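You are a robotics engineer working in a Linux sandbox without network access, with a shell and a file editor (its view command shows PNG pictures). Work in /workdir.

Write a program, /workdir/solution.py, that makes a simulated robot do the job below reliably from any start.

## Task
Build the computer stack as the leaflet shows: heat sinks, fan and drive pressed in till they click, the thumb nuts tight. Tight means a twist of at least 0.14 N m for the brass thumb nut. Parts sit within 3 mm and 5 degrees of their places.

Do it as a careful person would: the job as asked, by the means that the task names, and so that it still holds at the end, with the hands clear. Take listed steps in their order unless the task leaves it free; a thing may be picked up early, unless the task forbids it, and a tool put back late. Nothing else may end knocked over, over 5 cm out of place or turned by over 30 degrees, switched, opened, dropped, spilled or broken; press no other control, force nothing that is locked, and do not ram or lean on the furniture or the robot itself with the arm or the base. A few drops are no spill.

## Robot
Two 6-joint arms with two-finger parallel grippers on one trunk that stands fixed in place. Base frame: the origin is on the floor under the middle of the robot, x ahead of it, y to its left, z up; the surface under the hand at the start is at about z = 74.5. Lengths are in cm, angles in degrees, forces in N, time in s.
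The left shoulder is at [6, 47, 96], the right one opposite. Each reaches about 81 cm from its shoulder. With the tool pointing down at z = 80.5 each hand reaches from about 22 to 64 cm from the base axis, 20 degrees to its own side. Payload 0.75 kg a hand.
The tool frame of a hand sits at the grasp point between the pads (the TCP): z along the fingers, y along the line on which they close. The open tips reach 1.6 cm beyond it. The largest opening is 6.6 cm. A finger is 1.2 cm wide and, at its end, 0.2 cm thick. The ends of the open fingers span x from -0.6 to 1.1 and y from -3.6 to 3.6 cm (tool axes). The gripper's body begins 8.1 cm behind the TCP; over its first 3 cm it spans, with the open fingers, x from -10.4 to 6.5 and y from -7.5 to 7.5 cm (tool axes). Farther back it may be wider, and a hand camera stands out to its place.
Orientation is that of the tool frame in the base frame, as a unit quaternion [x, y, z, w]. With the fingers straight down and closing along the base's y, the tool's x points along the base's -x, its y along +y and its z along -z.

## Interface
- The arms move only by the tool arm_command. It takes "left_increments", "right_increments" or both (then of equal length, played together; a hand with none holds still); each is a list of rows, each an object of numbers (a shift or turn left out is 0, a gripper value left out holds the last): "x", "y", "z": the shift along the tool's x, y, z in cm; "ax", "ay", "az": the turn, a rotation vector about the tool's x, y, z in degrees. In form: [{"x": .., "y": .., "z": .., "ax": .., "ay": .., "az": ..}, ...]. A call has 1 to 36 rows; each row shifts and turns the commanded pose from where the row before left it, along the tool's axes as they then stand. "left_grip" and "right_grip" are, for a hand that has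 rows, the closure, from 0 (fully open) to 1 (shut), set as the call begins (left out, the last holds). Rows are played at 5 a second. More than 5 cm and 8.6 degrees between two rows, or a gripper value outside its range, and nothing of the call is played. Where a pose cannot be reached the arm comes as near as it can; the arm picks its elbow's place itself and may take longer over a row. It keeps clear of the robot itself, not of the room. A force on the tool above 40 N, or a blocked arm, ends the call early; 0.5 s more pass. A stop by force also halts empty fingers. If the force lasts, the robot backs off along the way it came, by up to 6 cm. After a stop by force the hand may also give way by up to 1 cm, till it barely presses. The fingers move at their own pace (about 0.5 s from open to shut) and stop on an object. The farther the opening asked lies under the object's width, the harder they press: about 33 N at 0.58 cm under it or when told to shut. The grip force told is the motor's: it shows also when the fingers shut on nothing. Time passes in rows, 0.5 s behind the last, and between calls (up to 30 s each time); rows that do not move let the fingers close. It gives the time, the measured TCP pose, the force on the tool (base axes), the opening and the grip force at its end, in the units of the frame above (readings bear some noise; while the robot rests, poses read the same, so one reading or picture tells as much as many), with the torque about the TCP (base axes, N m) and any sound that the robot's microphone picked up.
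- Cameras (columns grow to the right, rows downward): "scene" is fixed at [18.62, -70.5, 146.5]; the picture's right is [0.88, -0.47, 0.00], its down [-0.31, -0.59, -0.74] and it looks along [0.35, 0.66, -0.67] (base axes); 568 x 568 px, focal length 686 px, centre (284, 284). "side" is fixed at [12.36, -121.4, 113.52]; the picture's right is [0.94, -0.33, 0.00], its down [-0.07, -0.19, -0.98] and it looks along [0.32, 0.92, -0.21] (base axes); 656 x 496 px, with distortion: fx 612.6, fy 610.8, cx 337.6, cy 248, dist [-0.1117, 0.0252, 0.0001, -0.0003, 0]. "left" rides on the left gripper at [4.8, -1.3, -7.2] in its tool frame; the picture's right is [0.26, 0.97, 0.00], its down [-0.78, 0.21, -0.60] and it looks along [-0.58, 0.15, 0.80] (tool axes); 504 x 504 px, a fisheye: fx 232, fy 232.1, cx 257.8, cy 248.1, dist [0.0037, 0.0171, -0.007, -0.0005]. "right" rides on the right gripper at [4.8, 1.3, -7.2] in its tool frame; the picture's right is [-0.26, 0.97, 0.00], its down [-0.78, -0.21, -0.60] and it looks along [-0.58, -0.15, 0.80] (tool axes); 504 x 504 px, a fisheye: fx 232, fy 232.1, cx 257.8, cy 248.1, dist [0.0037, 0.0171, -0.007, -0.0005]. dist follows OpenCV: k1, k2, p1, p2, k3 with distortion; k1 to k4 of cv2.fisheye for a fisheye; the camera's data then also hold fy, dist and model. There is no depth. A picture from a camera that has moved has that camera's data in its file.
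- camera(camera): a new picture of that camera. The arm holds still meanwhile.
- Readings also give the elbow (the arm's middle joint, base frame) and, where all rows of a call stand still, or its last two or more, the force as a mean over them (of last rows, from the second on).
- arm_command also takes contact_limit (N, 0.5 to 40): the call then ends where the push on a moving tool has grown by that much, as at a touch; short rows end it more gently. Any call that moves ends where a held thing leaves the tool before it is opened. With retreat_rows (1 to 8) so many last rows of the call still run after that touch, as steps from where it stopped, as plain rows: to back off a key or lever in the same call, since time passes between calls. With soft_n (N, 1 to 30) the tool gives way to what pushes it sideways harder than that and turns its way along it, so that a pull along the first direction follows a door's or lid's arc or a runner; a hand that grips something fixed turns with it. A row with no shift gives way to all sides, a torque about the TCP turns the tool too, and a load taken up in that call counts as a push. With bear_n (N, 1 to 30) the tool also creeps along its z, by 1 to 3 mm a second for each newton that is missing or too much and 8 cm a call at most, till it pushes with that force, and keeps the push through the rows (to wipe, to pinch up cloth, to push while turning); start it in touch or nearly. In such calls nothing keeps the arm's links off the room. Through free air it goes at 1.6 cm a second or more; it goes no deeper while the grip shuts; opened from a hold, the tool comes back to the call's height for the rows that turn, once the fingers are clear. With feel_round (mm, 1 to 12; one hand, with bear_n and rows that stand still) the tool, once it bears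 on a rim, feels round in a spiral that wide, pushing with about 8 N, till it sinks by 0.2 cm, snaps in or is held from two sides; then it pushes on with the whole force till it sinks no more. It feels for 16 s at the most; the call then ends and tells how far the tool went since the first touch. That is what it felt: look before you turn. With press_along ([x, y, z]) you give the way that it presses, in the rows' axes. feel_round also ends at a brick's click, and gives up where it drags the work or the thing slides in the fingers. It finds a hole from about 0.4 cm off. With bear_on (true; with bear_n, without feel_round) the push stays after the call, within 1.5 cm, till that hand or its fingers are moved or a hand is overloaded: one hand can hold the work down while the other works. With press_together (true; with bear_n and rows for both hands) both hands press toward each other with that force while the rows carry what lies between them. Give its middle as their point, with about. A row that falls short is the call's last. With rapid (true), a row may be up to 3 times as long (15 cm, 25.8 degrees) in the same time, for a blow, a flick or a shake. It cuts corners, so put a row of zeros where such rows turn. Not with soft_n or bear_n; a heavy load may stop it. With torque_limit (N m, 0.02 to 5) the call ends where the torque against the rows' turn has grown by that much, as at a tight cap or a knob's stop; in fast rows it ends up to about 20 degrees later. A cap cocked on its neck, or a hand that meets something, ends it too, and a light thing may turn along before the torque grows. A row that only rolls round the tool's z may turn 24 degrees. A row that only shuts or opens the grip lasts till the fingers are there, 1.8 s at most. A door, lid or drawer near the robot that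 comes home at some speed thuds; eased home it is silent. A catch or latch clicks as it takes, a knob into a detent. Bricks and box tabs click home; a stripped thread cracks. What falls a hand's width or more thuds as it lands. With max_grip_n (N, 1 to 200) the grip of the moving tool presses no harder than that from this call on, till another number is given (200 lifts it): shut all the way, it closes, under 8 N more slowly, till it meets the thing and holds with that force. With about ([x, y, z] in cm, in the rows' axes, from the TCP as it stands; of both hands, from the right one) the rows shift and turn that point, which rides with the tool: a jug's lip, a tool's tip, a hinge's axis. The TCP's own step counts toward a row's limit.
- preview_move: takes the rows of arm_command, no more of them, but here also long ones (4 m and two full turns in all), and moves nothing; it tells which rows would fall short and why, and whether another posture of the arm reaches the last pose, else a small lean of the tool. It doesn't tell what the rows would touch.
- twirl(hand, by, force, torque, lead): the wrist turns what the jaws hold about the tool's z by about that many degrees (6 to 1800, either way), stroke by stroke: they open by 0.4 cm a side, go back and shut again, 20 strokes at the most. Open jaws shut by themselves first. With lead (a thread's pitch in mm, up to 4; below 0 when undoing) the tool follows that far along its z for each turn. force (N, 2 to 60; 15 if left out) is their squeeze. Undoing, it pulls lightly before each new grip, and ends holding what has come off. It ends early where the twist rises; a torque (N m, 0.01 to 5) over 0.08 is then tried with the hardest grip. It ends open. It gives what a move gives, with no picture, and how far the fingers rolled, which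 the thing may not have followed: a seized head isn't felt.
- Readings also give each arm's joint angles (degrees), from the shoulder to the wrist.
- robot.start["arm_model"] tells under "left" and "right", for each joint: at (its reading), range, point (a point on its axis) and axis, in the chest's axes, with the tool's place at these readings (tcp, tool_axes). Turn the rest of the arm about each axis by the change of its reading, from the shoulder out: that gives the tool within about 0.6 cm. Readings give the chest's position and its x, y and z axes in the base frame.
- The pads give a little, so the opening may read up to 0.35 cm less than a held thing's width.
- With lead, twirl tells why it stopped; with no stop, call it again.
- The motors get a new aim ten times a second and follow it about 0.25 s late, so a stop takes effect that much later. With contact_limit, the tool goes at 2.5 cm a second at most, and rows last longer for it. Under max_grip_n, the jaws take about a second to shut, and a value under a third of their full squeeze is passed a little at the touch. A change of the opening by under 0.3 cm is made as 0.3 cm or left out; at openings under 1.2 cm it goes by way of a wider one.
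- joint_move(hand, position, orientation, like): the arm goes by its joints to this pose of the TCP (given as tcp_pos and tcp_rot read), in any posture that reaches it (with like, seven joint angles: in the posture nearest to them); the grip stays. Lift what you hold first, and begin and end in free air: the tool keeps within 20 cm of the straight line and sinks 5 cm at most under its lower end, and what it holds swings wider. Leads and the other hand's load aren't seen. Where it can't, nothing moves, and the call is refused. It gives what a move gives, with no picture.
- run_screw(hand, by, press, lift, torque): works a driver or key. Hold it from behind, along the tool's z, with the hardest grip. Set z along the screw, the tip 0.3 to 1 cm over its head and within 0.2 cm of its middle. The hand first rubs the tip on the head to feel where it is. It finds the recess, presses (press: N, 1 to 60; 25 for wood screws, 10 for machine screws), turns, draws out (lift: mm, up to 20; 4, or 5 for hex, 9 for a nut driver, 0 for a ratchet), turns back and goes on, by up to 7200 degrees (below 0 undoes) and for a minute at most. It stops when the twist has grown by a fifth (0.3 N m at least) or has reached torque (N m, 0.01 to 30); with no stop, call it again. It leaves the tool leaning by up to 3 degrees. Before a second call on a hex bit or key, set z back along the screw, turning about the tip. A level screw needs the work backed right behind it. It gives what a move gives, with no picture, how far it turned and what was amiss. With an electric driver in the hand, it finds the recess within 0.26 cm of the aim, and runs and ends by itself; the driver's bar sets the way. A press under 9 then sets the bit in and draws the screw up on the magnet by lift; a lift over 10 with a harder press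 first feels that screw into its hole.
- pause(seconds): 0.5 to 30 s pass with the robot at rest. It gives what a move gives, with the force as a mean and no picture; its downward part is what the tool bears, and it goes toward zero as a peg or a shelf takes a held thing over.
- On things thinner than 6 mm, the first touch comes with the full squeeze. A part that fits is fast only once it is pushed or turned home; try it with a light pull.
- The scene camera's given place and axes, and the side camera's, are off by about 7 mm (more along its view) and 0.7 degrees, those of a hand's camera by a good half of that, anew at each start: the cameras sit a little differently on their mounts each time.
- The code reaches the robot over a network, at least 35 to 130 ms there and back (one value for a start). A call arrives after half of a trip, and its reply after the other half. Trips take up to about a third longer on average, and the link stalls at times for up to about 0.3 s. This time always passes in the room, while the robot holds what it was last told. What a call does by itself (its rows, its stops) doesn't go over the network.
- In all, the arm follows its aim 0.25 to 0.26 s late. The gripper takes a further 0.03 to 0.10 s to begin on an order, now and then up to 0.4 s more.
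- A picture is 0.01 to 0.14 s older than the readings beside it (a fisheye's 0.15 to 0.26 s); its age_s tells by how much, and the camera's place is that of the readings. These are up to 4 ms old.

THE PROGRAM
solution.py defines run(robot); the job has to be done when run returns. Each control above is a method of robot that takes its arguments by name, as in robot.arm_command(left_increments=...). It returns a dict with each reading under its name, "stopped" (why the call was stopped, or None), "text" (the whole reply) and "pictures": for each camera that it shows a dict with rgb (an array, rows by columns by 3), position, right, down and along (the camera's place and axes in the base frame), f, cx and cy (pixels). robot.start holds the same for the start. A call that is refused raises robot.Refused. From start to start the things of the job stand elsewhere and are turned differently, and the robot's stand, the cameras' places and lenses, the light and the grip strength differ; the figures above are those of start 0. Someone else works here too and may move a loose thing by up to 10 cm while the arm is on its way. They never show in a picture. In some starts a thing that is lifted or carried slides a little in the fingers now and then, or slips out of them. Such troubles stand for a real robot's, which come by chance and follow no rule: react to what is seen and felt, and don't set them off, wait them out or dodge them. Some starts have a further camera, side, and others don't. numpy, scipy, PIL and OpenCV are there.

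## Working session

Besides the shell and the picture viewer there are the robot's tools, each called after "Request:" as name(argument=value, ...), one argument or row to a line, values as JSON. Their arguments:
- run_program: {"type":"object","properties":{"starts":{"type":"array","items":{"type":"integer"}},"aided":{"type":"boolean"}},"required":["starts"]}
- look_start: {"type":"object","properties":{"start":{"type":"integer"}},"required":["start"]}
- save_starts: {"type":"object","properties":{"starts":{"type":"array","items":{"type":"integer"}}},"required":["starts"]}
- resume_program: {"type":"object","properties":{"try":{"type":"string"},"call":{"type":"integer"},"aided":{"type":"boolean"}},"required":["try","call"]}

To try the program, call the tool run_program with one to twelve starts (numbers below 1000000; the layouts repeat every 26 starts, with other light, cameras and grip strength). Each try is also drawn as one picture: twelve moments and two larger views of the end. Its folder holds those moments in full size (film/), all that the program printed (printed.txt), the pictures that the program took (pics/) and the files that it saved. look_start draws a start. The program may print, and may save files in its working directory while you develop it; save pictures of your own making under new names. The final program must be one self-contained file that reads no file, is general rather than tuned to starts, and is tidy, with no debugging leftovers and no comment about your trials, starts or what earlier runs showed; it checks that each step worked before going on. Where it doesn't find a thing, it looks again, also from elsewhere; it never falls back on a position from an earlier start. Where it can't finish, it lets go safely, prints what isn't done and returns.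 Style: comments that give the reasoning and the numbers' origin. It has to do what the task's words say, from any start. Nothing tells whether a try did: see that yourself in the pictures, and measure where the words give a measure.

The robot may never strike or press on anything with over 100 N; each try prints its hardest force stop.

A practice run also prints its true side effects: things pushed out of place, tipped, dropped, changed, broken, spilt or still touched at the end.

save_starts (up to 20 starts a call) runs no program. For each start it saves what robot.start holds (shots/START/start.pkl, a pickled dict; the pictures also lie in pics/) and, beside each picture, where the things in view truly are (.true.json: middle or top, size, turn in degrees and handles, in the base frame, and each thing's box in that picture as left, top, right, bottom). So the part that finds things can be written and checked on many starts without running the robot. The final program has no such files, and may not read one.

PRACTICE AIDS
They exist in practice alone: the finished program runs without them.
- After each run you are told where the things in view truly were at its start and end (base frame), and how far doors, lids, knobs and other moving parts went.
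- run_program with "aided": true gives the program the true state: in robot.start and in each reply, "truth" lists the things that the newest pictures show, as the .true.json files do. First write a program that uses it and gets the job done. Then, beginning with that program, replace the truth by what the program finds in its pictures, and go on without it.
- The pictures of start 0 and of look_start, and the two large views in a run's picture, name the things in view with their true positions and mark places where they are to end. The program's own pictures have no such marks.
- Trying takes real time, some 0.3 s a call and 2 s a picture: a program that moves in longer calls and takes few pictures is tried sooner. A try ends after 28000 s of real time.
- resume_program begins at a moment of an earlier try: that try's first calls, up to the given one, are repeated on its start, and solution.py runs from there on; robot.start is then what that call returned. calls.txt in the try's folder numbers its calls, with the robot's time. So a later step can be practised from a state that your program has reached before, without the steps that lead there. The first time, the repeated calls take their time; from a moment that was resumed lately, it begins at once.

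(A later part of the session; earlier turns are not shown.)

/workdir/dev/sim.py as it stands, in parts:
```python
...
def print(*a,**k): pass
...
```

Request:
run_program(
  starts=[211,212,216,219,220,222,225,226,227,228,233,235],
  aided=true,
)

```text
start 211: the program ran to its end; ended at 1704 s after 949 calls; force stops 0; side effects: none; picture: runs/052_start211/film.png
truly, at the start (base frame, cm): stack frame middle [55.6, 15.5, 78.2], turned 92.0 degrees; main board middle [36.5, 28.7, 75.4], turned -29.0 degrees; add-on board middle [42.8, 52.0, 76.2], turned -90.0 degrees; vented top panel middle [52.0, 51.9, 75.8], turned -90.0 degrees; long spacer middle [55.8, 41.7, 76.0], turned 59.0 degrees; short spacer middle [43.8, -0.7, 76.2], turned 59.0 degrees; long spacer middle [56.9, 3.2, 76.0], turned 1.0 degrees; short spacer middle [38.4, 17.8, 75.6], turned -97.0 degrees; long spacer middle [34.3, 19.3, 76.0], turned -7.0 degrees; short spacer middle [36.7, -8.7, 75.6], turned -24.0 degrees; long spacer middle [44.0, 34.0, 76.0], turned 178.0 degrees; short spacer middle [55.8, -0.2, 75.6], turned -102.0 degrees; large heat sink middle [48.6, 35.6, 75.3], turned 9.0 degrees; small heat sink middle [33.2, 5.6, 75.2], turned -91.0 degrees; small fan middle [27.3, 36.4, 75.1], turned -99.0 degrees; finned drive middle [35.0, -1.4, 75.1], turned -94.0 degrees
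truly, at the end (base frame, cm): stack frame middle [49.4, 24.9, 78.2], turned 87.0 degrees; main board middle [49.4, 24.9, 77.1], turned 86.0 degrees; add-on board middle [49.4, 24.9, 79.1], turned 86.0 degrees; vented top panel middle [49.4, 24.9, 81.1], turned -94.0 degrees; long spacer middle [51.2, 19.2, 77.1], turned -33.0 degrees; short spacer middle [46.9, 19.4, 79.8], turned 27.0 degrees; long spacer middle [47.6, 30.6, 77.1], turned -175.0 degrees; short spacer middle [51.2, 19.2, 79.8], turned 92.0 degrees; long spacer middle [51.9, 30.3, 77.1], turned 109.0 degrees; short spacer middle [51.9, 30.4, 79.8], turned 87.0 degrees; long spacer middle [46.9, 19.4, 77.1], turned -20.0 degrees; short spacer middle [47.6, 30.6, 79.8], turned 62.0 degrees; large heat sink middle [48.3, 24.0, 77.3], turned 176.0 degrees; small heat sink middle [49.4, 28.1, 77.2], turned -4.0 degrees; small fan middle [49.2, 22.6, 79.4], turned -94.0 degrees; finned drive middle [49.5, 27.6, 79.4], turned 86.0 degrees
large heat sink: the large heat sink isn't where it was
short spacer: the short spacer slipped out of the fingers
calls 950 sim 1704 real 2125 cpu 229 mem 263

start 212: the program ran to its end; ended at 2264 s after 1256 calls; force stops 0; side effects: none; picture: runs/052_start212/film.png
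truly, at the start (base frame, cm): stack frame middle [51.1, 10.3, 78.2], turned 99.0 degrees; main board middle [39.9, 19.0, 76.5], turned 66.0 degrees; add-on board middle [46.3, 35.0, 76.2], turned -69.0 degrees; vented top panel middle [54.9, 38.3, 75.8], turned -69.0 degrees; long spacer middle [61.4, -17.8, 76.0], turned 40.0 degrees; short spacer middle [43.3, 5.8, 75.6], turned 61.0 degrees; long spacer middle [38.2, 6.0, 76.0], turned -27.0 degrees; short spacer middle [40.5, -21.6, 75.6], turned -61.0 degrees; long spacer middle [59.8, 12.6, 76.0], turned 85.0 degrees; short spacer middle [61.7, -23.0, 75.6], turned 85.0 degrees; long spacer middle [41.1, -16.9, 76.0], turned 42.0 degrees; short spacer middle [48.7, -24.3, 75.6], turned -96.0 degrees; large heat sink middle [29.0, -5.9, 75.3], turned 3.0 degrees; small heat sink middle [42.1, -13.4, 75.2], turned -106.0 degrees; small fan middle [37.6, 21.0, 75.1], turned -86.0 degrees; finned drive middle [37.5, 10.8, 75.1], turned -68.0 degrees
truly, at the end (base frame, cm): stack frame middle [49.9, 15.0, 78.2], turned 38.0 degrees; main board middle [49.8, 15.0, 77.1], turned 38.0 degrees; add-on board middle [49.9, 15.0, 79.1], turned 39.0 degrees; vented top panel middle [49.9, 15.0, 81.1], turned -142.0 degrees; long spacer middle [44.2, 13.3, 77.1], turned -100.0 degrees; short spacer middle [46.9, 9.8, 79.8], turned 7.0 degrees; long spacer middle [46.8, 9.8, 77.1], turned -109.0 degrees; short spacer middle [55.7, 16.8, 79.8], turned 8.0 degrees; long spacer middle [52.9, 20.2, 77.1], turned 168.0 degrees; short spacer middle [44.2, 13.3, 79.8], turned 30.0 degrees; long spacer middle [55.7, 16.7, 77.1], turned 112.0 degrees; short spacer middle [53.0, 20.2, 79.8], turned 22.0 degrees; large heat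 sink middle [48.4, 15.1, 77.3], turned -142.0 degrees; small heat sink middle [52.2, 17.1, 77.2], turned -142.0 degrees; small fan middle [48.1, 13.5, 79.4], turned 39.0 degrees; finned drive middle [52.0, 16.7, 79.4], turned -141.0 degrees
large heat sink: the large heat sink slipped out of the fingers
long spacer: the long spacer slipped out of the fingers
fan: the fan slipped out of the fingers
fan: the fan couldn't be taken upright
short spacer: the short spacer slipped out of the fingers
top panel: the top panel slipped out of the fingers
calls 1257 sim 2263 real 2630 cpu 320 mem 317

start 216: the program ran to its end; ended at 2348 s after 1260 calls; force stops 0; side effects: none; picture: runs/052_start216/film.png
truly, at the start (base frame, cm): stack frame middle [53.2, 4.9, 78.2], turned -80.0 degrees; main board middle [39.3, 7.9, 76.2], turned -86.0 degrees; add-on board middle [45.6, 24.3, 76.2], turned -93.0 degrees; vented top panel middle [54.8, 23.9, 75.8], turned -93.0 degrees; long spacer middle [45.3, 13.2, 76.0], turned -178.0 degrees; short spacer middle [38.3, -24.4, 75.6], turned -91.0 degrees; long spacer middle [55.7, -7.3, 76.0], turned 145.0 degrees; short spacer middle [28.8, 13.3, 75.6], turned -45.0 degrees; long spacer middle [48.9, -19.3, 76.6], turned 91.0 degrees; short spacer middle [57.0, -20.6, 75.6], turned 141.0 degrees; long spacer middle [44.0, 0.8, 76.0], turned 111.0 degrees; short spacer middle [49.1, -10.4, 75.6], turned -10.0 degrees; large heat sink middle [36.3, -0.2, 75.3], turned 116.0 degrees; small heat sink middle [45.1, -5.5, 75.2], turned -77.0 degrees; small fan middle [29.6, -13.7, 75.1], turned 176.0 degrees; finned drive middle [40.4, 13.6, 75.1], turned 65.0 degrees
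truly, at the end (base frame, cm): stack frame middle [41.8, 13.2, 78.2], turned -57.0 degrees; main board middle [41.8, 13.2, 77.1], turned -56.0 degrees; add-on board middle [41.8, 13.2, 79.1], turned -57.0 degrees; vented top panel middle [41.7, 13.2, 81.1], turned 123.0 degrees; long spacer middle [36.9, 16.7, 77.1], turned 94.0 degrees; short spacer middle [40.5, 19.1, 79.8], turned 77.0 degrees; long spacer middle [46.7, 9.7, 77.1], turned -178.0 degrees; short spacer middle [36.9, 16.7, 79.8], turned 158.0 degrees; long spacer middle [43.1, 7.3, 77.1], turned 108.0 degrees; short spacer middle [46.7, 9.8, 79.8], turned 161.0 degrees; long spacer middle [40.6, 19.1, 77.1], turned -108.0 degrees; short spacer middle [43.0, 7.4, 79.8], turned -23.0 degrees; large heat sink middle [42.1, 14.6, 77.3], turned 34.0 degrees; small heat sink middle [43.8, 10.7, 77.2], turned -56.0 degrees; small fan middle [40.5, 15.1, 79.4], turned -147.0 degrees; finned drive middle [43.3, 10.9, 79.4], turned 123.0 degrees
main board: the main board was in the way
large heat sink: the large heat sink slipped out of the fingers
large heat sink: the large heat sink doesn't come down on the table
large heat sink: the fingers missed the large heat sink
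fan: the fan slipped out of the fingers
thumb nut: the thumb nut slipped out of the fingers
calls 1261 sim 2348 real 2943 cpu 431 mem 277

start 219: the program ran to its end; ended at 2159 s after 1132 calls; force stops 0; side effects: none; picture: runs/052_start219/film.png
truly, at the start (base frame, cm): stack frame middle [43.3, 10.3, 78.2], turned -74.0 degrees; main board middle [25.0, 12.1, 76.7], turned -43.0 degrees; add-on board middle [38.0, 28.8, 76.2], turned -89.0 degrees; vented top panel middle [47.2, 29.0, 75.8], turned -89.0 degrees; long spacer middle [59.0, -3.6, 76.0], turned -115.0 degrees; short spacer middle [28.5, -1.1, 75.6], turned -167.0 degrees; long spacer middle [55.5, -2.0, 76.0], turned -134.0 degrees; short spacer middle [56.8, 6.4, 75.6], turned 0.0 degrees; long spacer middle [63.4, -8.9, 76.0], turned 20.0 degrees; short spacer middle [25.8, -19.1, 75.6], turned -150.0 degrees; long spacer middle [36.9, -22.9, 76.0], turned 73.0 degrees; short spacer middle [41.3, -3.4, 75.6], turned -99.0 degrees; large heat sink middle [30.4, -8.7, 75.3], turned 165.0 degrees; small heat sink middle [57.4, -25.3, 75.2], turned 75.0 degrees; small fan middle [26.8, 13.7, 75.1], turned -116.0 degrees; finned drive middle [58.2, 18.2, 75.1], turned 56.0 degrees
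truly, at the end (base frame, cm): stack frame middle [37.3, 14.8, 78.2], turned -133.0 degrees; main board middle [37.3, 14.8, 77.1], turned -133.0 degrees; add-on board middle [37.3, 14.8, 79.1], turned -133.0 degrees; vented top panel middle [37.3, 14.8, 81.1], turned -134.0 degrees; long spacer middle [35.0, 9.2, 77.1], turned 175.0 degrees; short spacer middle [39.6, 20.4, 79.8], turned -14.0 degrees; long spacer middle [31.9, 12.2, 77.1], turned 152.0 degrees; short spacer middle [35.0, 9.2, 79.8], turned -88.0 degrees; long spacer middle [42.8, 17.3, 77.1], turned 27.0 degrees; short spacer middle [31.9, 12.3, 79.8], turned 121.0 degrees; long spacer middle [39.6, 20.4, 77.1], turned -152.0 degrees; short spacer middle [42.7, 17.3, 79.8], turned -39.0 degrees; large heat sink middle [38.7, 14.9, 77.3], turned 47.0 degrees; small heat sink middle [35.2, 12.3, 77.2], turned -133.0 degrees; small fan middle [38.9, 16.5, 79.4], turned -43.0 degrees; finned drive middle [35.5, 12.9, 79.4], turned 47.0 degrees
thumb nut: the thumb nut slipped out of the fingers
thumb nut: the frame isn't where it was
calls 1133 sim 2159 real 2499 cpu 292 mem 310

start 220: the program ran to its end; ended at 1994 s after 1122 calls; force stops 0; side effects: none; picture: runs/052_start220/film.png
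truly, at the start (base frame, cm): stack frame middle [44.7, 6.2, 78.2], turned -179.0 degrees; main board middle [32.4, 22.3, 75.4], turned 69.0 degrees; add-on board middle [52.2, 36.8, 76.2], turned -86.0 degrees; vented top panel middle [61.4, 37.5, 75.8], turned -86.0 degrees; long spacer middle [27.1, -12.4, 76.0], turned -17.0 degrees; short spacer middle [35.0, -13.3, 75.6], turned -39.0 degrees; long spacer middle [29.5, 1.3, 76.0], turned 147.0 degrees; short spacer middle [35.1, -16.8, 75.6], turned 67.0 degrees; long spacer middle [32.2, 5.5, 76.0], turned -133.0 degrees; short spacer middle [52.7, 16.6, 75.6], turned -141.0 degrees; long spacer middle [58.4, 6.7, 76.0], turned -112.0 degrees; short spacer middle [55.2, 11.2, 75.6], turned -18.0 degrees; large heat sink middle [61.9, 12.9, 75.3], turned -18.0 degrees; small heat sink middle [46.7, 17.8, 75.2], turned -37.0 degrees; small fan middle [44.6, 23.5, 75.1], turned -8.0 degrees; finned drive middle [41.4, 15.7, 75.1], turned 17.0 degrees
truly, at the end (base frame, cm): stack frame middle [40.1, 14.4, 78.2], turned 105.0 degrees; main board middle [40.1, 14.4, 77.1], turned 104.0 degrees; add-on board middle [40.1, 14.3, 79.1], turned 105.0 degrees; vented top panel middle [40.1, 14.4, 81.1], turned 105.0 degrees; long spacer middle [39.4, 8.4, 77.1], turned -45.0 degrees; short spacer middle [40.8, 20.4, 79.8], turned 110.0 degrees; long spacer middle [43.7, 9.5, 77.1], turned 44.0 degrees; short spacer middle [39.4, 8.4, 79.8], turned 41.0 degrees; long spacer middle [40.7, 20.3, 77.1], turned -43.0 degrees; short spacer middle [43.6, 9.5, 79.8], turned -8.0 degrees; long spacer middle [36.5, 19.2, 77.1], turned 58.0 degrees; short spacer middle [36.5, 19.3, 79.8], turned 130.0 degrees; large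 heat sink middle [39.4, 13.1, 77.3], turned -166.0 degrees; small heat sink middle [39.1, 17.4, 77.2], turned 14.0 degrees; small fan middle [40.7, 12.1, 79.4], turned 105.0 degrees; finned drive middle [39.4, 17.0, 79.4], turned -75.0 degrees
main board: the drive slipped out of the fingers
large heat sink: the large heat sink slipped out of the fingers
small heat sink: the small heat sink slipped out of the fingers
thumb nut: the frame isn't where it was
calls 1123 sim 1994 real 2442 cpu 263 mem 261

start 222: the program ran to its end; ended at 2530 s after 1322 calls; force stops 0; side effects: none; picture: runs/052_start222/film.png
truly, at the start (base frame, cm): stack frame middle [36.7, 8.0, 78.2], turned 105.0 degrees; main board middle [28.2, 28.1, 76.8], turned 0.0 degrees; add-on board middle [39.9, 31.1, 76.2], turned -89.0 degrees; vented top panel middle [49.1, 31.2, 75.8], turned -89.0 degrees; long spacer middle [53.9, -0.1, 76.0], turned -70.0 degrees; short spacer middle [37.4, -3.0, 75.6], turned 22.0 degrees; long spacer middle [27.5, 8.1, 76.0], turned 164.0 degrees; short spacer middle [61.7, -22.3, 75.6], turned -85.0 degrees; long spacer middle [49.3, -0.3, 76.0], turned 105.0 degrees; short spacer middle [37.4, -10.1, 75.6], turned 119.0 degrees; long spacer middle [38.8, -29.0, 76.0], turned -36.0 degrees; short spacer middle [44.8, -16.5, 76.2], turned 132.0 degrees; large heat sink middle [32.3, -18.5, 75.3], turned 138.0 degrees; small heat sink middle [25.6, -27.4, 75.2], turned 108.0 degrees; small fan middle [53.3, 5.4, 75.1], turned -170.0 degrees; finned drive middle [52.5, 17.0, 75.1], turned 20.0 degrees
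truly, at the end (base frame, cm): stack frame middle [35.1, 9.2, 78.2], turned 78.0 degrees; main board middle [35.1, 9.2, 77.1], turned 78.0 degrees; add-on board middle [35.1, 9.3, 79.1], turned 78.0 degrees; vented top panel middle [35.1, 9.3, 81.1], turned 78.0 degrees; long spacer middle [31.8, 4.2, 77.1], turned -173.0 degrees; short spacer middle [36.1, 3.4, 79.8], turned -156.0 degrees; long spacer middle [36.1, 3.3, 77.1], turned 78.0 degrees; short spacer middle [34.1, 15.2, 79.8], turned 66.0 degrees; long spacer middle [34.0, 15.1, 77.1], turned 154.0 degrees; short spacer middle [31.8, 4.3, 79.8], turned 78.0 degrees; long spacer middle [38.4, 14.2, 77.1], turned 117.0 degrees; short spacer middle [38.4, 14.2, 79.8], turned -48.0 degrees; large heat sink middle [33.9, 8.5, 77.3], turned -12.0 degrees; small heat sink middle [35.5, 12.4, 77.2], turned 78.0 degrees; small fan middle [34.6, 7.0, 79.4], turned -102.0 degrees; finned drive middle [35.7, 11.9, 79.4], turned 78.0 degrees
small heat sink: the small heat sink slipped out of the fingers
long spacer: the long spacer slipped out of the fingers
fan: the fan slipped out of the fingers
drive: the drive slipped out of the fingers
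drive: the drive doesn't come down on the table
drive: the drive doesn't come down on the table
short spacer: the short spacer slipped out of the fingers
short spacer: the short spacer slipped out of the fingers
top panel: the top panel slipped out of the fingers
thumb nut: the thumb nut slipped out of the fingers
calls 1323 sim 2530 real 3190 cpu 514 mem 284

start 225: the program ran to its end; ended at 2281 s after 1238 calls; force stops 0; side effects: none; picture: runs/052_start225/film.png
truly, at the start (base frame, cm): stack frame middle [47.2, 8.6, 78.2], turned -168.0 degrees; main board middle [33.3, 21.3, 76.6], turned 158.0 degrees; add-on board middle [45.3, 23.2, 76.2], turned -86.0 degrees; vented top panel middle [54.4, 23.9, 75.8], turned -86.0 degrees; long spacer middle [27.4, 3.2, 76.0], turned -76.0 degrees; short spacer middle [43.5, -14.4, 75.6], turned 121.0 degrees; long spacer middle [66.3, -21.4, 76.0], turned -179.0 degrees; short spacer middle [58.2, 4.3, 75.6], turned 122.0 degrees; long spacer middle [52.7, -10.1, 76.0], turned 141.0 degrees; short spacer middle [29.5, -12.1, 75.6], turned 159.0 degrees; long spacer middle [60.2, -6.6, 76.0], turned 32.0 degrees; short spacer middle [56.3, -20.5, 75.6], turned 144.0 degrees; large heat sink middle [45.9, -8.9, 75.3], turned 155.0 degrees; small heat sink middle [40.7, 0.5, 75.2], turned 58.0 degrees; small fan middle [31.2, -20.5, 75.1], turned -1.0 degrees; finned drive middle [39.9, -5.4, 75.1], turned -130.0 degrees
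truly, at the end (base frame, cm): stack frame middle [40.5, 10.8, 78.2], turned 167.0 degrees; main board middle [40.5, 10.9, 77.1], turned 167.0 degrees; add-on board middle [40.6, 10.8, 79.1], turned 167.0 degrees; vented top panel middle [40.6, 10.9, 81.1], turned 167.0 degrees; long spacer middle [46.4, 11.8, 77.1], turned -148.0 degrees; short spacer middle [46.5, 11.7, 79.8], turned -178.0 degrees; long spacer middle [34.5, 10.0, 77.1], turned 154.0 degrees; short spacer middle [45.5, 7.5, 79.8], turned 108.0 degrees; long spacer middle [35.6, 14.2, 77.1], turned 99.0 degrees; short spacer middle [35.6, 14.2, 79.8], turned 23.0 degrees; long spacer middle [45.4, 7.5, 77.1], turned 7.0 degrees; short spacer middle [34.6, 10.0, 79.8], turned 56.0 degrees; large heat sink middle [41.2, 9.7, 77.3], turned -13.0 degrees; small heat sink middle [37.3, 11.4, 77.2], turned 168.0 degrees; small fan middle [42.8, 10.3, 79.4], turned 77.0 degrees; finned drive middle [37.9, 11.4, 79.4], turned 167.0 degrees
large heat sink: the large heat sink slipped out of the fingers
long spacer: the long spacer slipped out of the fingers
calls 1239 sim 2281 real 2739 cpu 348 mem 310

start 226: the program ran to its end; ended at 2307 s after 1242 calls; force stops 0; side effects: none; picture: runs/052_start226/film.png
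truly, at the start (base frame, cm): stack frame middle [56.0, 0.8, 78.2], turned -80.0 degrees; main board middle [54.8, 18.6, 76.0], turned 93.0 degrees; add-on board middle [39.2, 18.6, 76.2], turned -90.0 degrees; vented top panel middle [48.4, 18.5, 75.8], turned -90.0 degrees; long spacer middle [42.1, -7.8, 76.0], turned 125.0 degrees; short spacer middle [58.1, -18.4, 75.6], turned 65.0 degrees; long spacer middle [34.2, -13.9, 76.0], turned 82.0 degrees; short spacer middle [37.7, -19.8, 75.6], turned -129.0 degrees; long spacer middle [60.1, -21.9, 76.0], turned 121.0 degrees; short spacer middle [36.3, -10.4, 75.6], turned 87.0 degrees; long spacer middle [44.8, 3.4, 76.0], turned 60.0 degrees; short spacer middle [46.4, -21.6, 76.2], turned 24.0 degrees; large heat sink middle [34.7, -27.7, 75.3], turned 60.0 degrees; small heat sink middle [49.2, -32.6, 75.2], turned 90.0 degrees; small fan middle [29.9, -6.9, 75.1], turned 175.0 degrees; finned drive middle [41.2, -1.5, 75.1], turned -130.0 degrees
truly, at the end (base frame, cm): stack frame middle [38.1, 7.5, 78.2], turned -32.0 degrees; main board middle [38.1, 7.5, 77.1], turned -31.0 degrees; add-on board middle [38.1, 7.5, 79.1], turned -32.0 degrees; vented top panel middle [38.1, 7.4, 81.1], turned 148.0 degrees; long spacer middle [41.7, 2.7, 77.1], turned 138.0 degrees; short spacer middle [44.0, 6.4, 79.8], turned 137.0 degrees; long spacer middle [34.5, 12.2, 77.1], turned -85.0 degrees; short spacer middle [32.2, 8.5, 79.8], turned 115.0 degrees; long spacer middle [44.1, 6.5, 77.1], turned -140.0 degrees; short spacer middle [34.5, 12.3, 79.8], turned -95.0 degrees; long spacer middle [32.1, 8.5, 77.1], turned -61.0 degrees; short spacer middle [41.7, 2.7, 79.8], turned 105.0 degrees; large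 heat sink middle [37.8, 8.9, 77.3], turned -121.0 degrees; small heat sink middle [40.9, 6.0, 77.2], turned -31.0 degrees; small fan middle [36.2, 8.7, 79.4], turned -32.0 degrees; finned drive middle [40.4, 6.1, 79.4], turned 149.0 degrees
main board: the main board slipped out of the fingers
add-on board: the add-on board slipped out of the fingers
add-on board: the fingers missed the add-on board
add-on board: the fingers missed the add-on board
add-on board: the fingers missed the add-on board
short spacer: the short spacer slipped out of the fingers
short spacer: the short spacer slipped out of the fingers
calls 1243 sim 2307 real 2835 cpu 372 mem 293

start 227: the program ran to its end; ended at 2117 s after 1127 calls; force stops 0; side effects: none; picture: runs/052_start227/film.png
truly, at the start (base frame, cm): stack frame middle [41.2, 17.3, 78.2], turned -127.0 degrees; main board middle [47.8, 30.4, 76.4], turned -2.0 degrees; add-on board middle [40.0, 43.5, 76.2], turned -85.0 degrees; vented top panel middle [49.2, 44.4, 75.8], turned -85.0 degrees; long spacer middle [48.9, -3.6, 76.6], turned 79.0 degrees; short spacer middle [54.7, -7.2, 75.2], turned -81.0 degrees; long spacer middle [38.9, -5.0, 76.0], turned -164.0 degrees; short spacer middle [32.7, -13.4, 75.6], turned -136.0 degrees; long spacer middle [56.9, -11.9, 76.0], turned -126.0 degrees; short spacer middle [56.0, 16.3, 75.6], turned -80.0 degrees; long spacer middle [37.2, -0.1, 76.0], turned 83.0 degrees; short spacer middle [55.0, 21.8, 75.6], turned 91.0 degrees; large heat sink middle [33.1, 29.1, 75.3], turned 30.0 degrees; small heat sink middle [28.9, -13.8, 75.2], turned -48.0 degrees; small fan middle [55.5, 29.5, 75.1], turned 44.0 degrees; finned drive middle [45.5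, 31.6, 75.1], turned -79.0 degrees
truly, at the end (base frame, cm): stack frame middle [39.9, 18.8, 78.2], turned -157.0 degrees; main board middle [39.9, 18.7, 77.1], turned -157.0 degrees; add-on board middle [39.9, 18.8, 79.1], turned -157.0 degrees; vented top panel middle [39.8, 18.8, 81.1], turned -157.0 degrees; long spacer middle [45.8, 18.9, 77.1], turned 136.0 degrees; short spacer middle [35.6, 14.6, 79.8], turned 64.0 degrees; long spacer middle [33.9, 18.6, 77.1], turned 83.0 degrees; short spacer middle [45.9, 18.9, 79.8], turned 68.0 degrees; long spacer middle [35.5, 14.5, 77.1], turned -156.0 degrees; short spacer middle [33.9, 18.6, 79.8], turned 20.0 degrees; long spacer middle [44.3, 22.9, 77.1], turned 122.0 degrees; short spacer middle [44.1, 22.9, 79.8], turned -128.0 degrees; large heat sink middle [41.2, 18.2, 77.3], turned 113.0 degrees; small heat sink middle [37.0, 17.3, 77.2], turned 113.0 degrees; small fan middle [42.0, 19.7, 79.4], turned 23.0 degrees; finned drive middle [37.4, 17.8, 79.4], turned -157.0 degrees
small heat sink: the small heat sink slipped out of the fingers
long spacer: the long spacer slipped out of the fingers
add-on board: the add-on board slipped out of the fingers
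fan: the fan slipped out of the fingers
short spacer: the short spacer slipped out of the fingers
thumb nut: the thumb nut slipped out of the fingers
thumb nut: the thumb nut slipped out of the fingers
calls 1128 sim 2117 real 2619 cpu 334 mem 315

start 228: the program ran to its end; ended at 2224 s after 1161 calls; force stops 0; side effects: none; picture: runs/052_start228/film.png
truly, at the start (base frame, cm): stack frame middle [51.1, 2.6, 78.2], turned -95.0 degrees; main board middle [30.8, 26.0, 76.6], turned 7.0 degrees; add-on board middle [41.3, 22.4, 76.2], turned -89.0 degrees; vented top panel middle [50.5, 22.6, 75.8], turned -89.0 degrees; long spacer middle [58.5, 11.5, 76.0], turned 180.0 degrees; short spacer middle [29.1, -24.8, 75.6], turned 66.0 degrees; long spacer middle [38.6, -26.0, 76.0], turned -149.0 degrees; short spacer middle [67.4, -29.3, 75.6], turned -140.0 degrees; long spacer middle [35.9, -13.8, 76.0], turned 151.0 degrees; short spacer middle [44.9, -8.0, 75.6], turned 169.0 degrees; long spacer middle [64.7, -24.6, 76.0], turned 156.0 degrees; short spacer middle [30.8, -9.2, 75.6], turned 46.0 degrees; large heat sink middle [42.5, -3.4, 75.3], turned -11.0 degrees; small heat sink middle [62.5, -3.2, 75.2], turned -160.0 degrees; small fan middle [42.1, 10.6, 75.1], turned 4.0 degrees; finned drive middle [30.4, 10.2, 75.1], turned 102.0 degrees
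truly, at the end (base frame, cm): stack frame middle [40.5, 7.3, 78.2], turned -165.0 degrees; main board middle [40.5, 7.3, 77.1], turned -165.0 degrees; add-on board middle [40.5, 7.2, 79.1], turned -165.0 degrees; vented top panel middle [40.5, 7.3, 81.1], turned -165.0 degrees; long spacer middle [46.5, 6.6, 77.1], turned -135.0 degrees; short spacer middle [34.6, 7.9, 79.8], turned -42.0 degrees; long spacer middle [34.6, 7.9, 77.1], turned 147.0 degrees; short spacer middle [35.7, 3.6, 79.8], turned -134.0 degrees; long spacer middle [45.4, 10.8, 77.1], turned -105.0 degrees; short spacer middle [46.5, 6.6, 79.8], turned -133.0 degrees; long spacer middle [35.7, 3.7, 77.1], turned 125.0 degrees; short spacer middle [45.3, 10.9, 79.8], turned 121.0 degrees; large heat sink middle [41.8, 6.6, 77.3], turned 15.0 degrees; small heat sink middle [37.5, 6.2, 77.2], turned 15.0 degrees; small fan middle [42.8, 7.9, 79.4], turned -165.0 degrees; finned drive middle [37.9, 6.5, 79.4], turned 15.0 degrees
main board: the fan slipped out of the fingers
main board: the drive slipped out of the fingers
main board: the main board slipped out of the fingers
large heat sink: the large heat sink isn't where it was
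short spacer: the short spacer isn't where it was
short spacer: the short spacer slipped out of the fingers
calls 1162 sim 2224 real 2694 cpu 363 mem 263

start 233: the program ran to its end; ended at 2606 s after 1463 calls; force stops 2, the hardest at 45 N; side effects: none; picture: runs/052_start233/film.png
truly, at the start (base frame, cm): stack frame middle [54.4, 6.5, 78.2], turned -68.0 degrees; main board middle [36.1, 23.7, 76.3], turned -59.0 degrees; add-on board middle [47.3, 27.5, 76.2], turned -92.0 degrees; vented top panel middle [56.5, 27.1, 75.8], turned -92.0 degrees; long spacer middle [39.6, 6.1, 76.0], turned -170.0 degrees; short spacer middle [63.3, -10.4, 75.6], turned -105.0 degrees; long spacer middle [61.8, -15.9, 76.0], turned -144.0 degrees; short spacer middle [34.0, -25.7, 75.6], turned -100.0 degrees; long spacer middle [40.0, 9.7, 76.0], turned -165.0 degrees; short spacer middle [39.6, 14.3, 75.6], turned -79.0 degrees; long spacer middle [51.4, -28.7, 76.0], turned 106.0 degrees; short spacer middle [40.0, -5.1, 75.6], turned -129.0 degrees; large heat sink middle [37.8, -21.0, 75.3], turned 59.0 degrees; small heat sink middle [49.8, -6.2, 75.2], turned 147.0 degrees; small fan middle [36.8, 40.3, 75.1], turned -62.0 degrees; finned drive middle [31.9, -0.7, 75.1], turned 179.0 degrees
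truly, at the end (base frame, cm): stack frame middle [38.0, 11.4, 78.2], turned -53.0 degrees; main board middle [38.0, 11.4, 77.1], turned -53.0 degrees; add-on board middle [37.9, 11.4, 79.1], turned -53.0 degrees; vented top panel middle [37.9, 11.4, 81.1], turned 127.0 degrees; long spacer middle [39.6, 5.6, 77.1], turned -94.0 degrees; short spacer middle [43.1, 8.2, 79.8], turned -54.0 degrees; long spacer middle [43.1, 8.2, 77.1], turned -66.0 degrees; short spacer middle [39.6, 5.5, 79.8], turned -90.0 degrees; long spacer middle [32.9, 14.6, 77.1], turned 97.0 degrees; short spacer middle [32.8, 14.6, 79.8], turned 96.0 degrees; long spacer middle [36.4, 17.2, 77.1], turned -100.0 degrees; short spacer middle [36.4, 17.1, 79.8], turned -3.0 degrees; large heat sink middle [38.2, 12.8, 77.3], turned -53.0 degrees; small heat sink middle [40.0, 9.0, 77.2], turned -53.0 degrees; small fan middle [36.6, 13.2, 79.4], turned 37.0 degrees; finned drive middle [39.6, 9.2, 79.4], turned 127.0 degrees
large heat sink: the large heat sink slipped out of the fingers
large heat sink: the arm was stopped
large heat sink: the arm was stopped
long spacer: the long spacer slipped out of the fingers
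long spacer: the long spacer isn't where it was
thumb nut: the thumb nut slipped out of the fingers
thumb nut: the thumb nut slipped out of the fingers
calls 1464 sim 2606 real 3088 cpu 432 mem 314

start 235: the program ran to its end; ended at 1955 s after 1100 calls; force stops 0; side effects: none; picture: runs/052_start235/film.png
truly, at the start (base frame, cm): stack frame middle [55.5, 2.7, 78.2], turned -175.0 degrees; main board middle [34.5, 43.7, 75.4], turned -116.0 degrees; add-on board middle [44.0, 34.5, 76.2], turned -95.0 degrees; vented top panel middle [53.2, 33.7, 75.8], turned -95.0 degrees; long spacer middle [40.8, -2.8, 76.0], turned 63.0 degrees; short spacer middle [64.0, 15.5, 75.6], turned -106.0 degrees; long spacer middle [54.3, 11.1, 76.0], turned -15.0 degrees; short spacer middle [53.4, 19.4, 75.6], turned 18.0 degrees; long spacer middle [44.9, -24.5, 76.0], turned 119.0 degrees; short spacer middle [41.5, -10.3, 75.6], turned 100.0 degrees; long spacer middle [66.0, -6.0, 76.0], turned 126.0 degrees; short spacer middle [31.1, 7.3, 75.6], turned -48.0 degrees; large heat sink middle [39.5, 20.3, 75.3], turned -93.0 degrees; small heat sink middle [58.4, -13.6, 75.2], turned -94.0 degrees; small fan middle [43.2, 8.2, 75.1], turned -119.0 degrees; finned drive middle [33.0, 18.8, 75.1], turned 22.0 degrees
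truly, at the end (base frame, cm): stack frame middle [40.3, 12.9, 78.2], turned 125.0 degrees; main board middle [40.3, 12.9, 77.1], turned 126.0 degrees; add-on board middle [40.3, 13.0, 79.1], turned 125.0 degrees; vented top panel middle [40.3, 13.0, 81.1], turned 125.0 degrees; long spacer middle [41.8, 7.1, 77.1], turned 145.0 degrees; short spacer middle [35.2, 16.2, 79.8], turned 49.0 degrees; long spacer middle [45.3, 9.7, 77.1], turned -120.0 degrees; short spacer middle [45.3, 9.7, 79.8], turned 160.0 degrees; long spacer middle [38.8, 18.8, 77.1], turned -131.0 degrees; short spacer middle [41.7, 7.2, 79.8], turned 33.0 degrees; long spacer middle [35.3, 16.2, 77.1], turned -84.0 degrees; short spacer middle [38.8, 18.7, 79.8], turned 109.0 degrees; large heat sink middle [40.1, 11.5, 77.3], turned -144.0 degrees; small heat sink middle [38.3, 15.4, 77.2], turned -54.0 degrees; small fan middle [41.7, 11.1, 79.4], turned -55.0 degrees; finned drive middle [38.8, 15.2, 79.4], turned 125.0 degrees
main board: the fan slipped out of the fingers
long spacer: the long spacer slipped out of the fingers
long spacer: the long spacer isn't where it was
top panel: the top panel slipped out of the fingers
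thumb nut: the thumb nut slipped out of the fingers
calls 1101 sim 1955 real 2452 cpu 307 mem 262
```

```bash
cd /workdir && cp dev/solution_051_validated.py solution.py && for s in $(seq 199 210); do cmp -s solution.py runs/051_start$s/solution.py && echo -n "$s:same " || echo -n "$s:DIFFERENT "; done; echo; wc -l solution.py; echo "long lines: $(awk 'length>100' solution.py | wc -l)"; echo "leftovers: $(grep -c -E 'NOTE|#DEV|truth|pickle|[^_a-z]open\(|exec\(' solution.py)"; python -c "
ns={}; exec(open('solution.py').read(),ns); print('loads, run =',ns['run'].__name__)"; echo "not-done lines, unaided: $(cat runs/051_start*/printed.txt | grep -c 'not done')"; echo "not-done lines, stress: $(cat runs/052_start*/printed.txt | grep -c 'not done')"; for s in $(seq 199 210); do [ -s runs/051_start$s/printed.txt ] && echo "== $s" && sort runs/051_start$s/printed.txt | uniq -c; done; echo; grep -n -B4 "trouble the arm was stopped" runs/052_start233/notes.txt | cut -c1-170 | head -14
```

```text
199:same 200:same 201:same 202:same 203:same 204:same 205:same 206:same 207:same 208:same 209:same 210:same 
3026 solution.py
long lines: 0
leftovers: 0
loads, run = run
not-done lines, unaided: 0
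not-done lines, stress: 0
== 200
      1 drive: the drive isn't where it was
      2 drive: the drive sits on its socket's rim
      1 main board: the arm was stopped
      1 thumb nut: the frame isn't where it was
      2 thumb nut: the thumb nut can't be made out in the fingers
== 201
      1 thumb nut: the thumb nut slipped out of the fingers
== 204
      1 main board: the main board isn't where it was
== 205
      1 short spacer: the short spacer isn't where it was
== 206
      1 drive: the drive has slid in the fingers
== 207
      1 long spacer: the long spacer doesn't come down on the table
      4 main board: the long spacer isn't where it was
      1 main board: the long spacer was in the way
== 209
      2 top panel: the top panel slipped out of the fingers

369-185 t354 settle 0.06 [-0.06  0.03  0.17]
370-186 t356 call arm_command stopped in row 5 (left hand): the force on the tool passed its limit at 45 N (the readings are from after the stop); the commanded pose is n
371-186 t356 move left [-0.08  0.03  0.82] 5 [-2.9, 3.0, 2.2] 2.50
372-187 t358 move left [ 0.13 -0.16 -0.29] 0.00 [0.8, -1.4, -6.1] 2.50
373:188 t359 trouble the arm was stopped
--
470-253 t443 settle 0.22 [-0.21 -0.03  0.14]
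471-254 t444 call arm_command stopped in row 5 (left hand): the force on the tool passed its limit at 40 N (the readings are from after the stop); the commanded pose is n
472-254 t444 move left [-0.24 -0.02  0.8 ] 5 [-2.8, 1.8, 2.1] 2.49
473-255 t447 move left [-0.04  0.01 -0.27] 0.00 [0.4, -0.3, -6.5] 2.49
474:256 t447 trouble the arm was stopped
```

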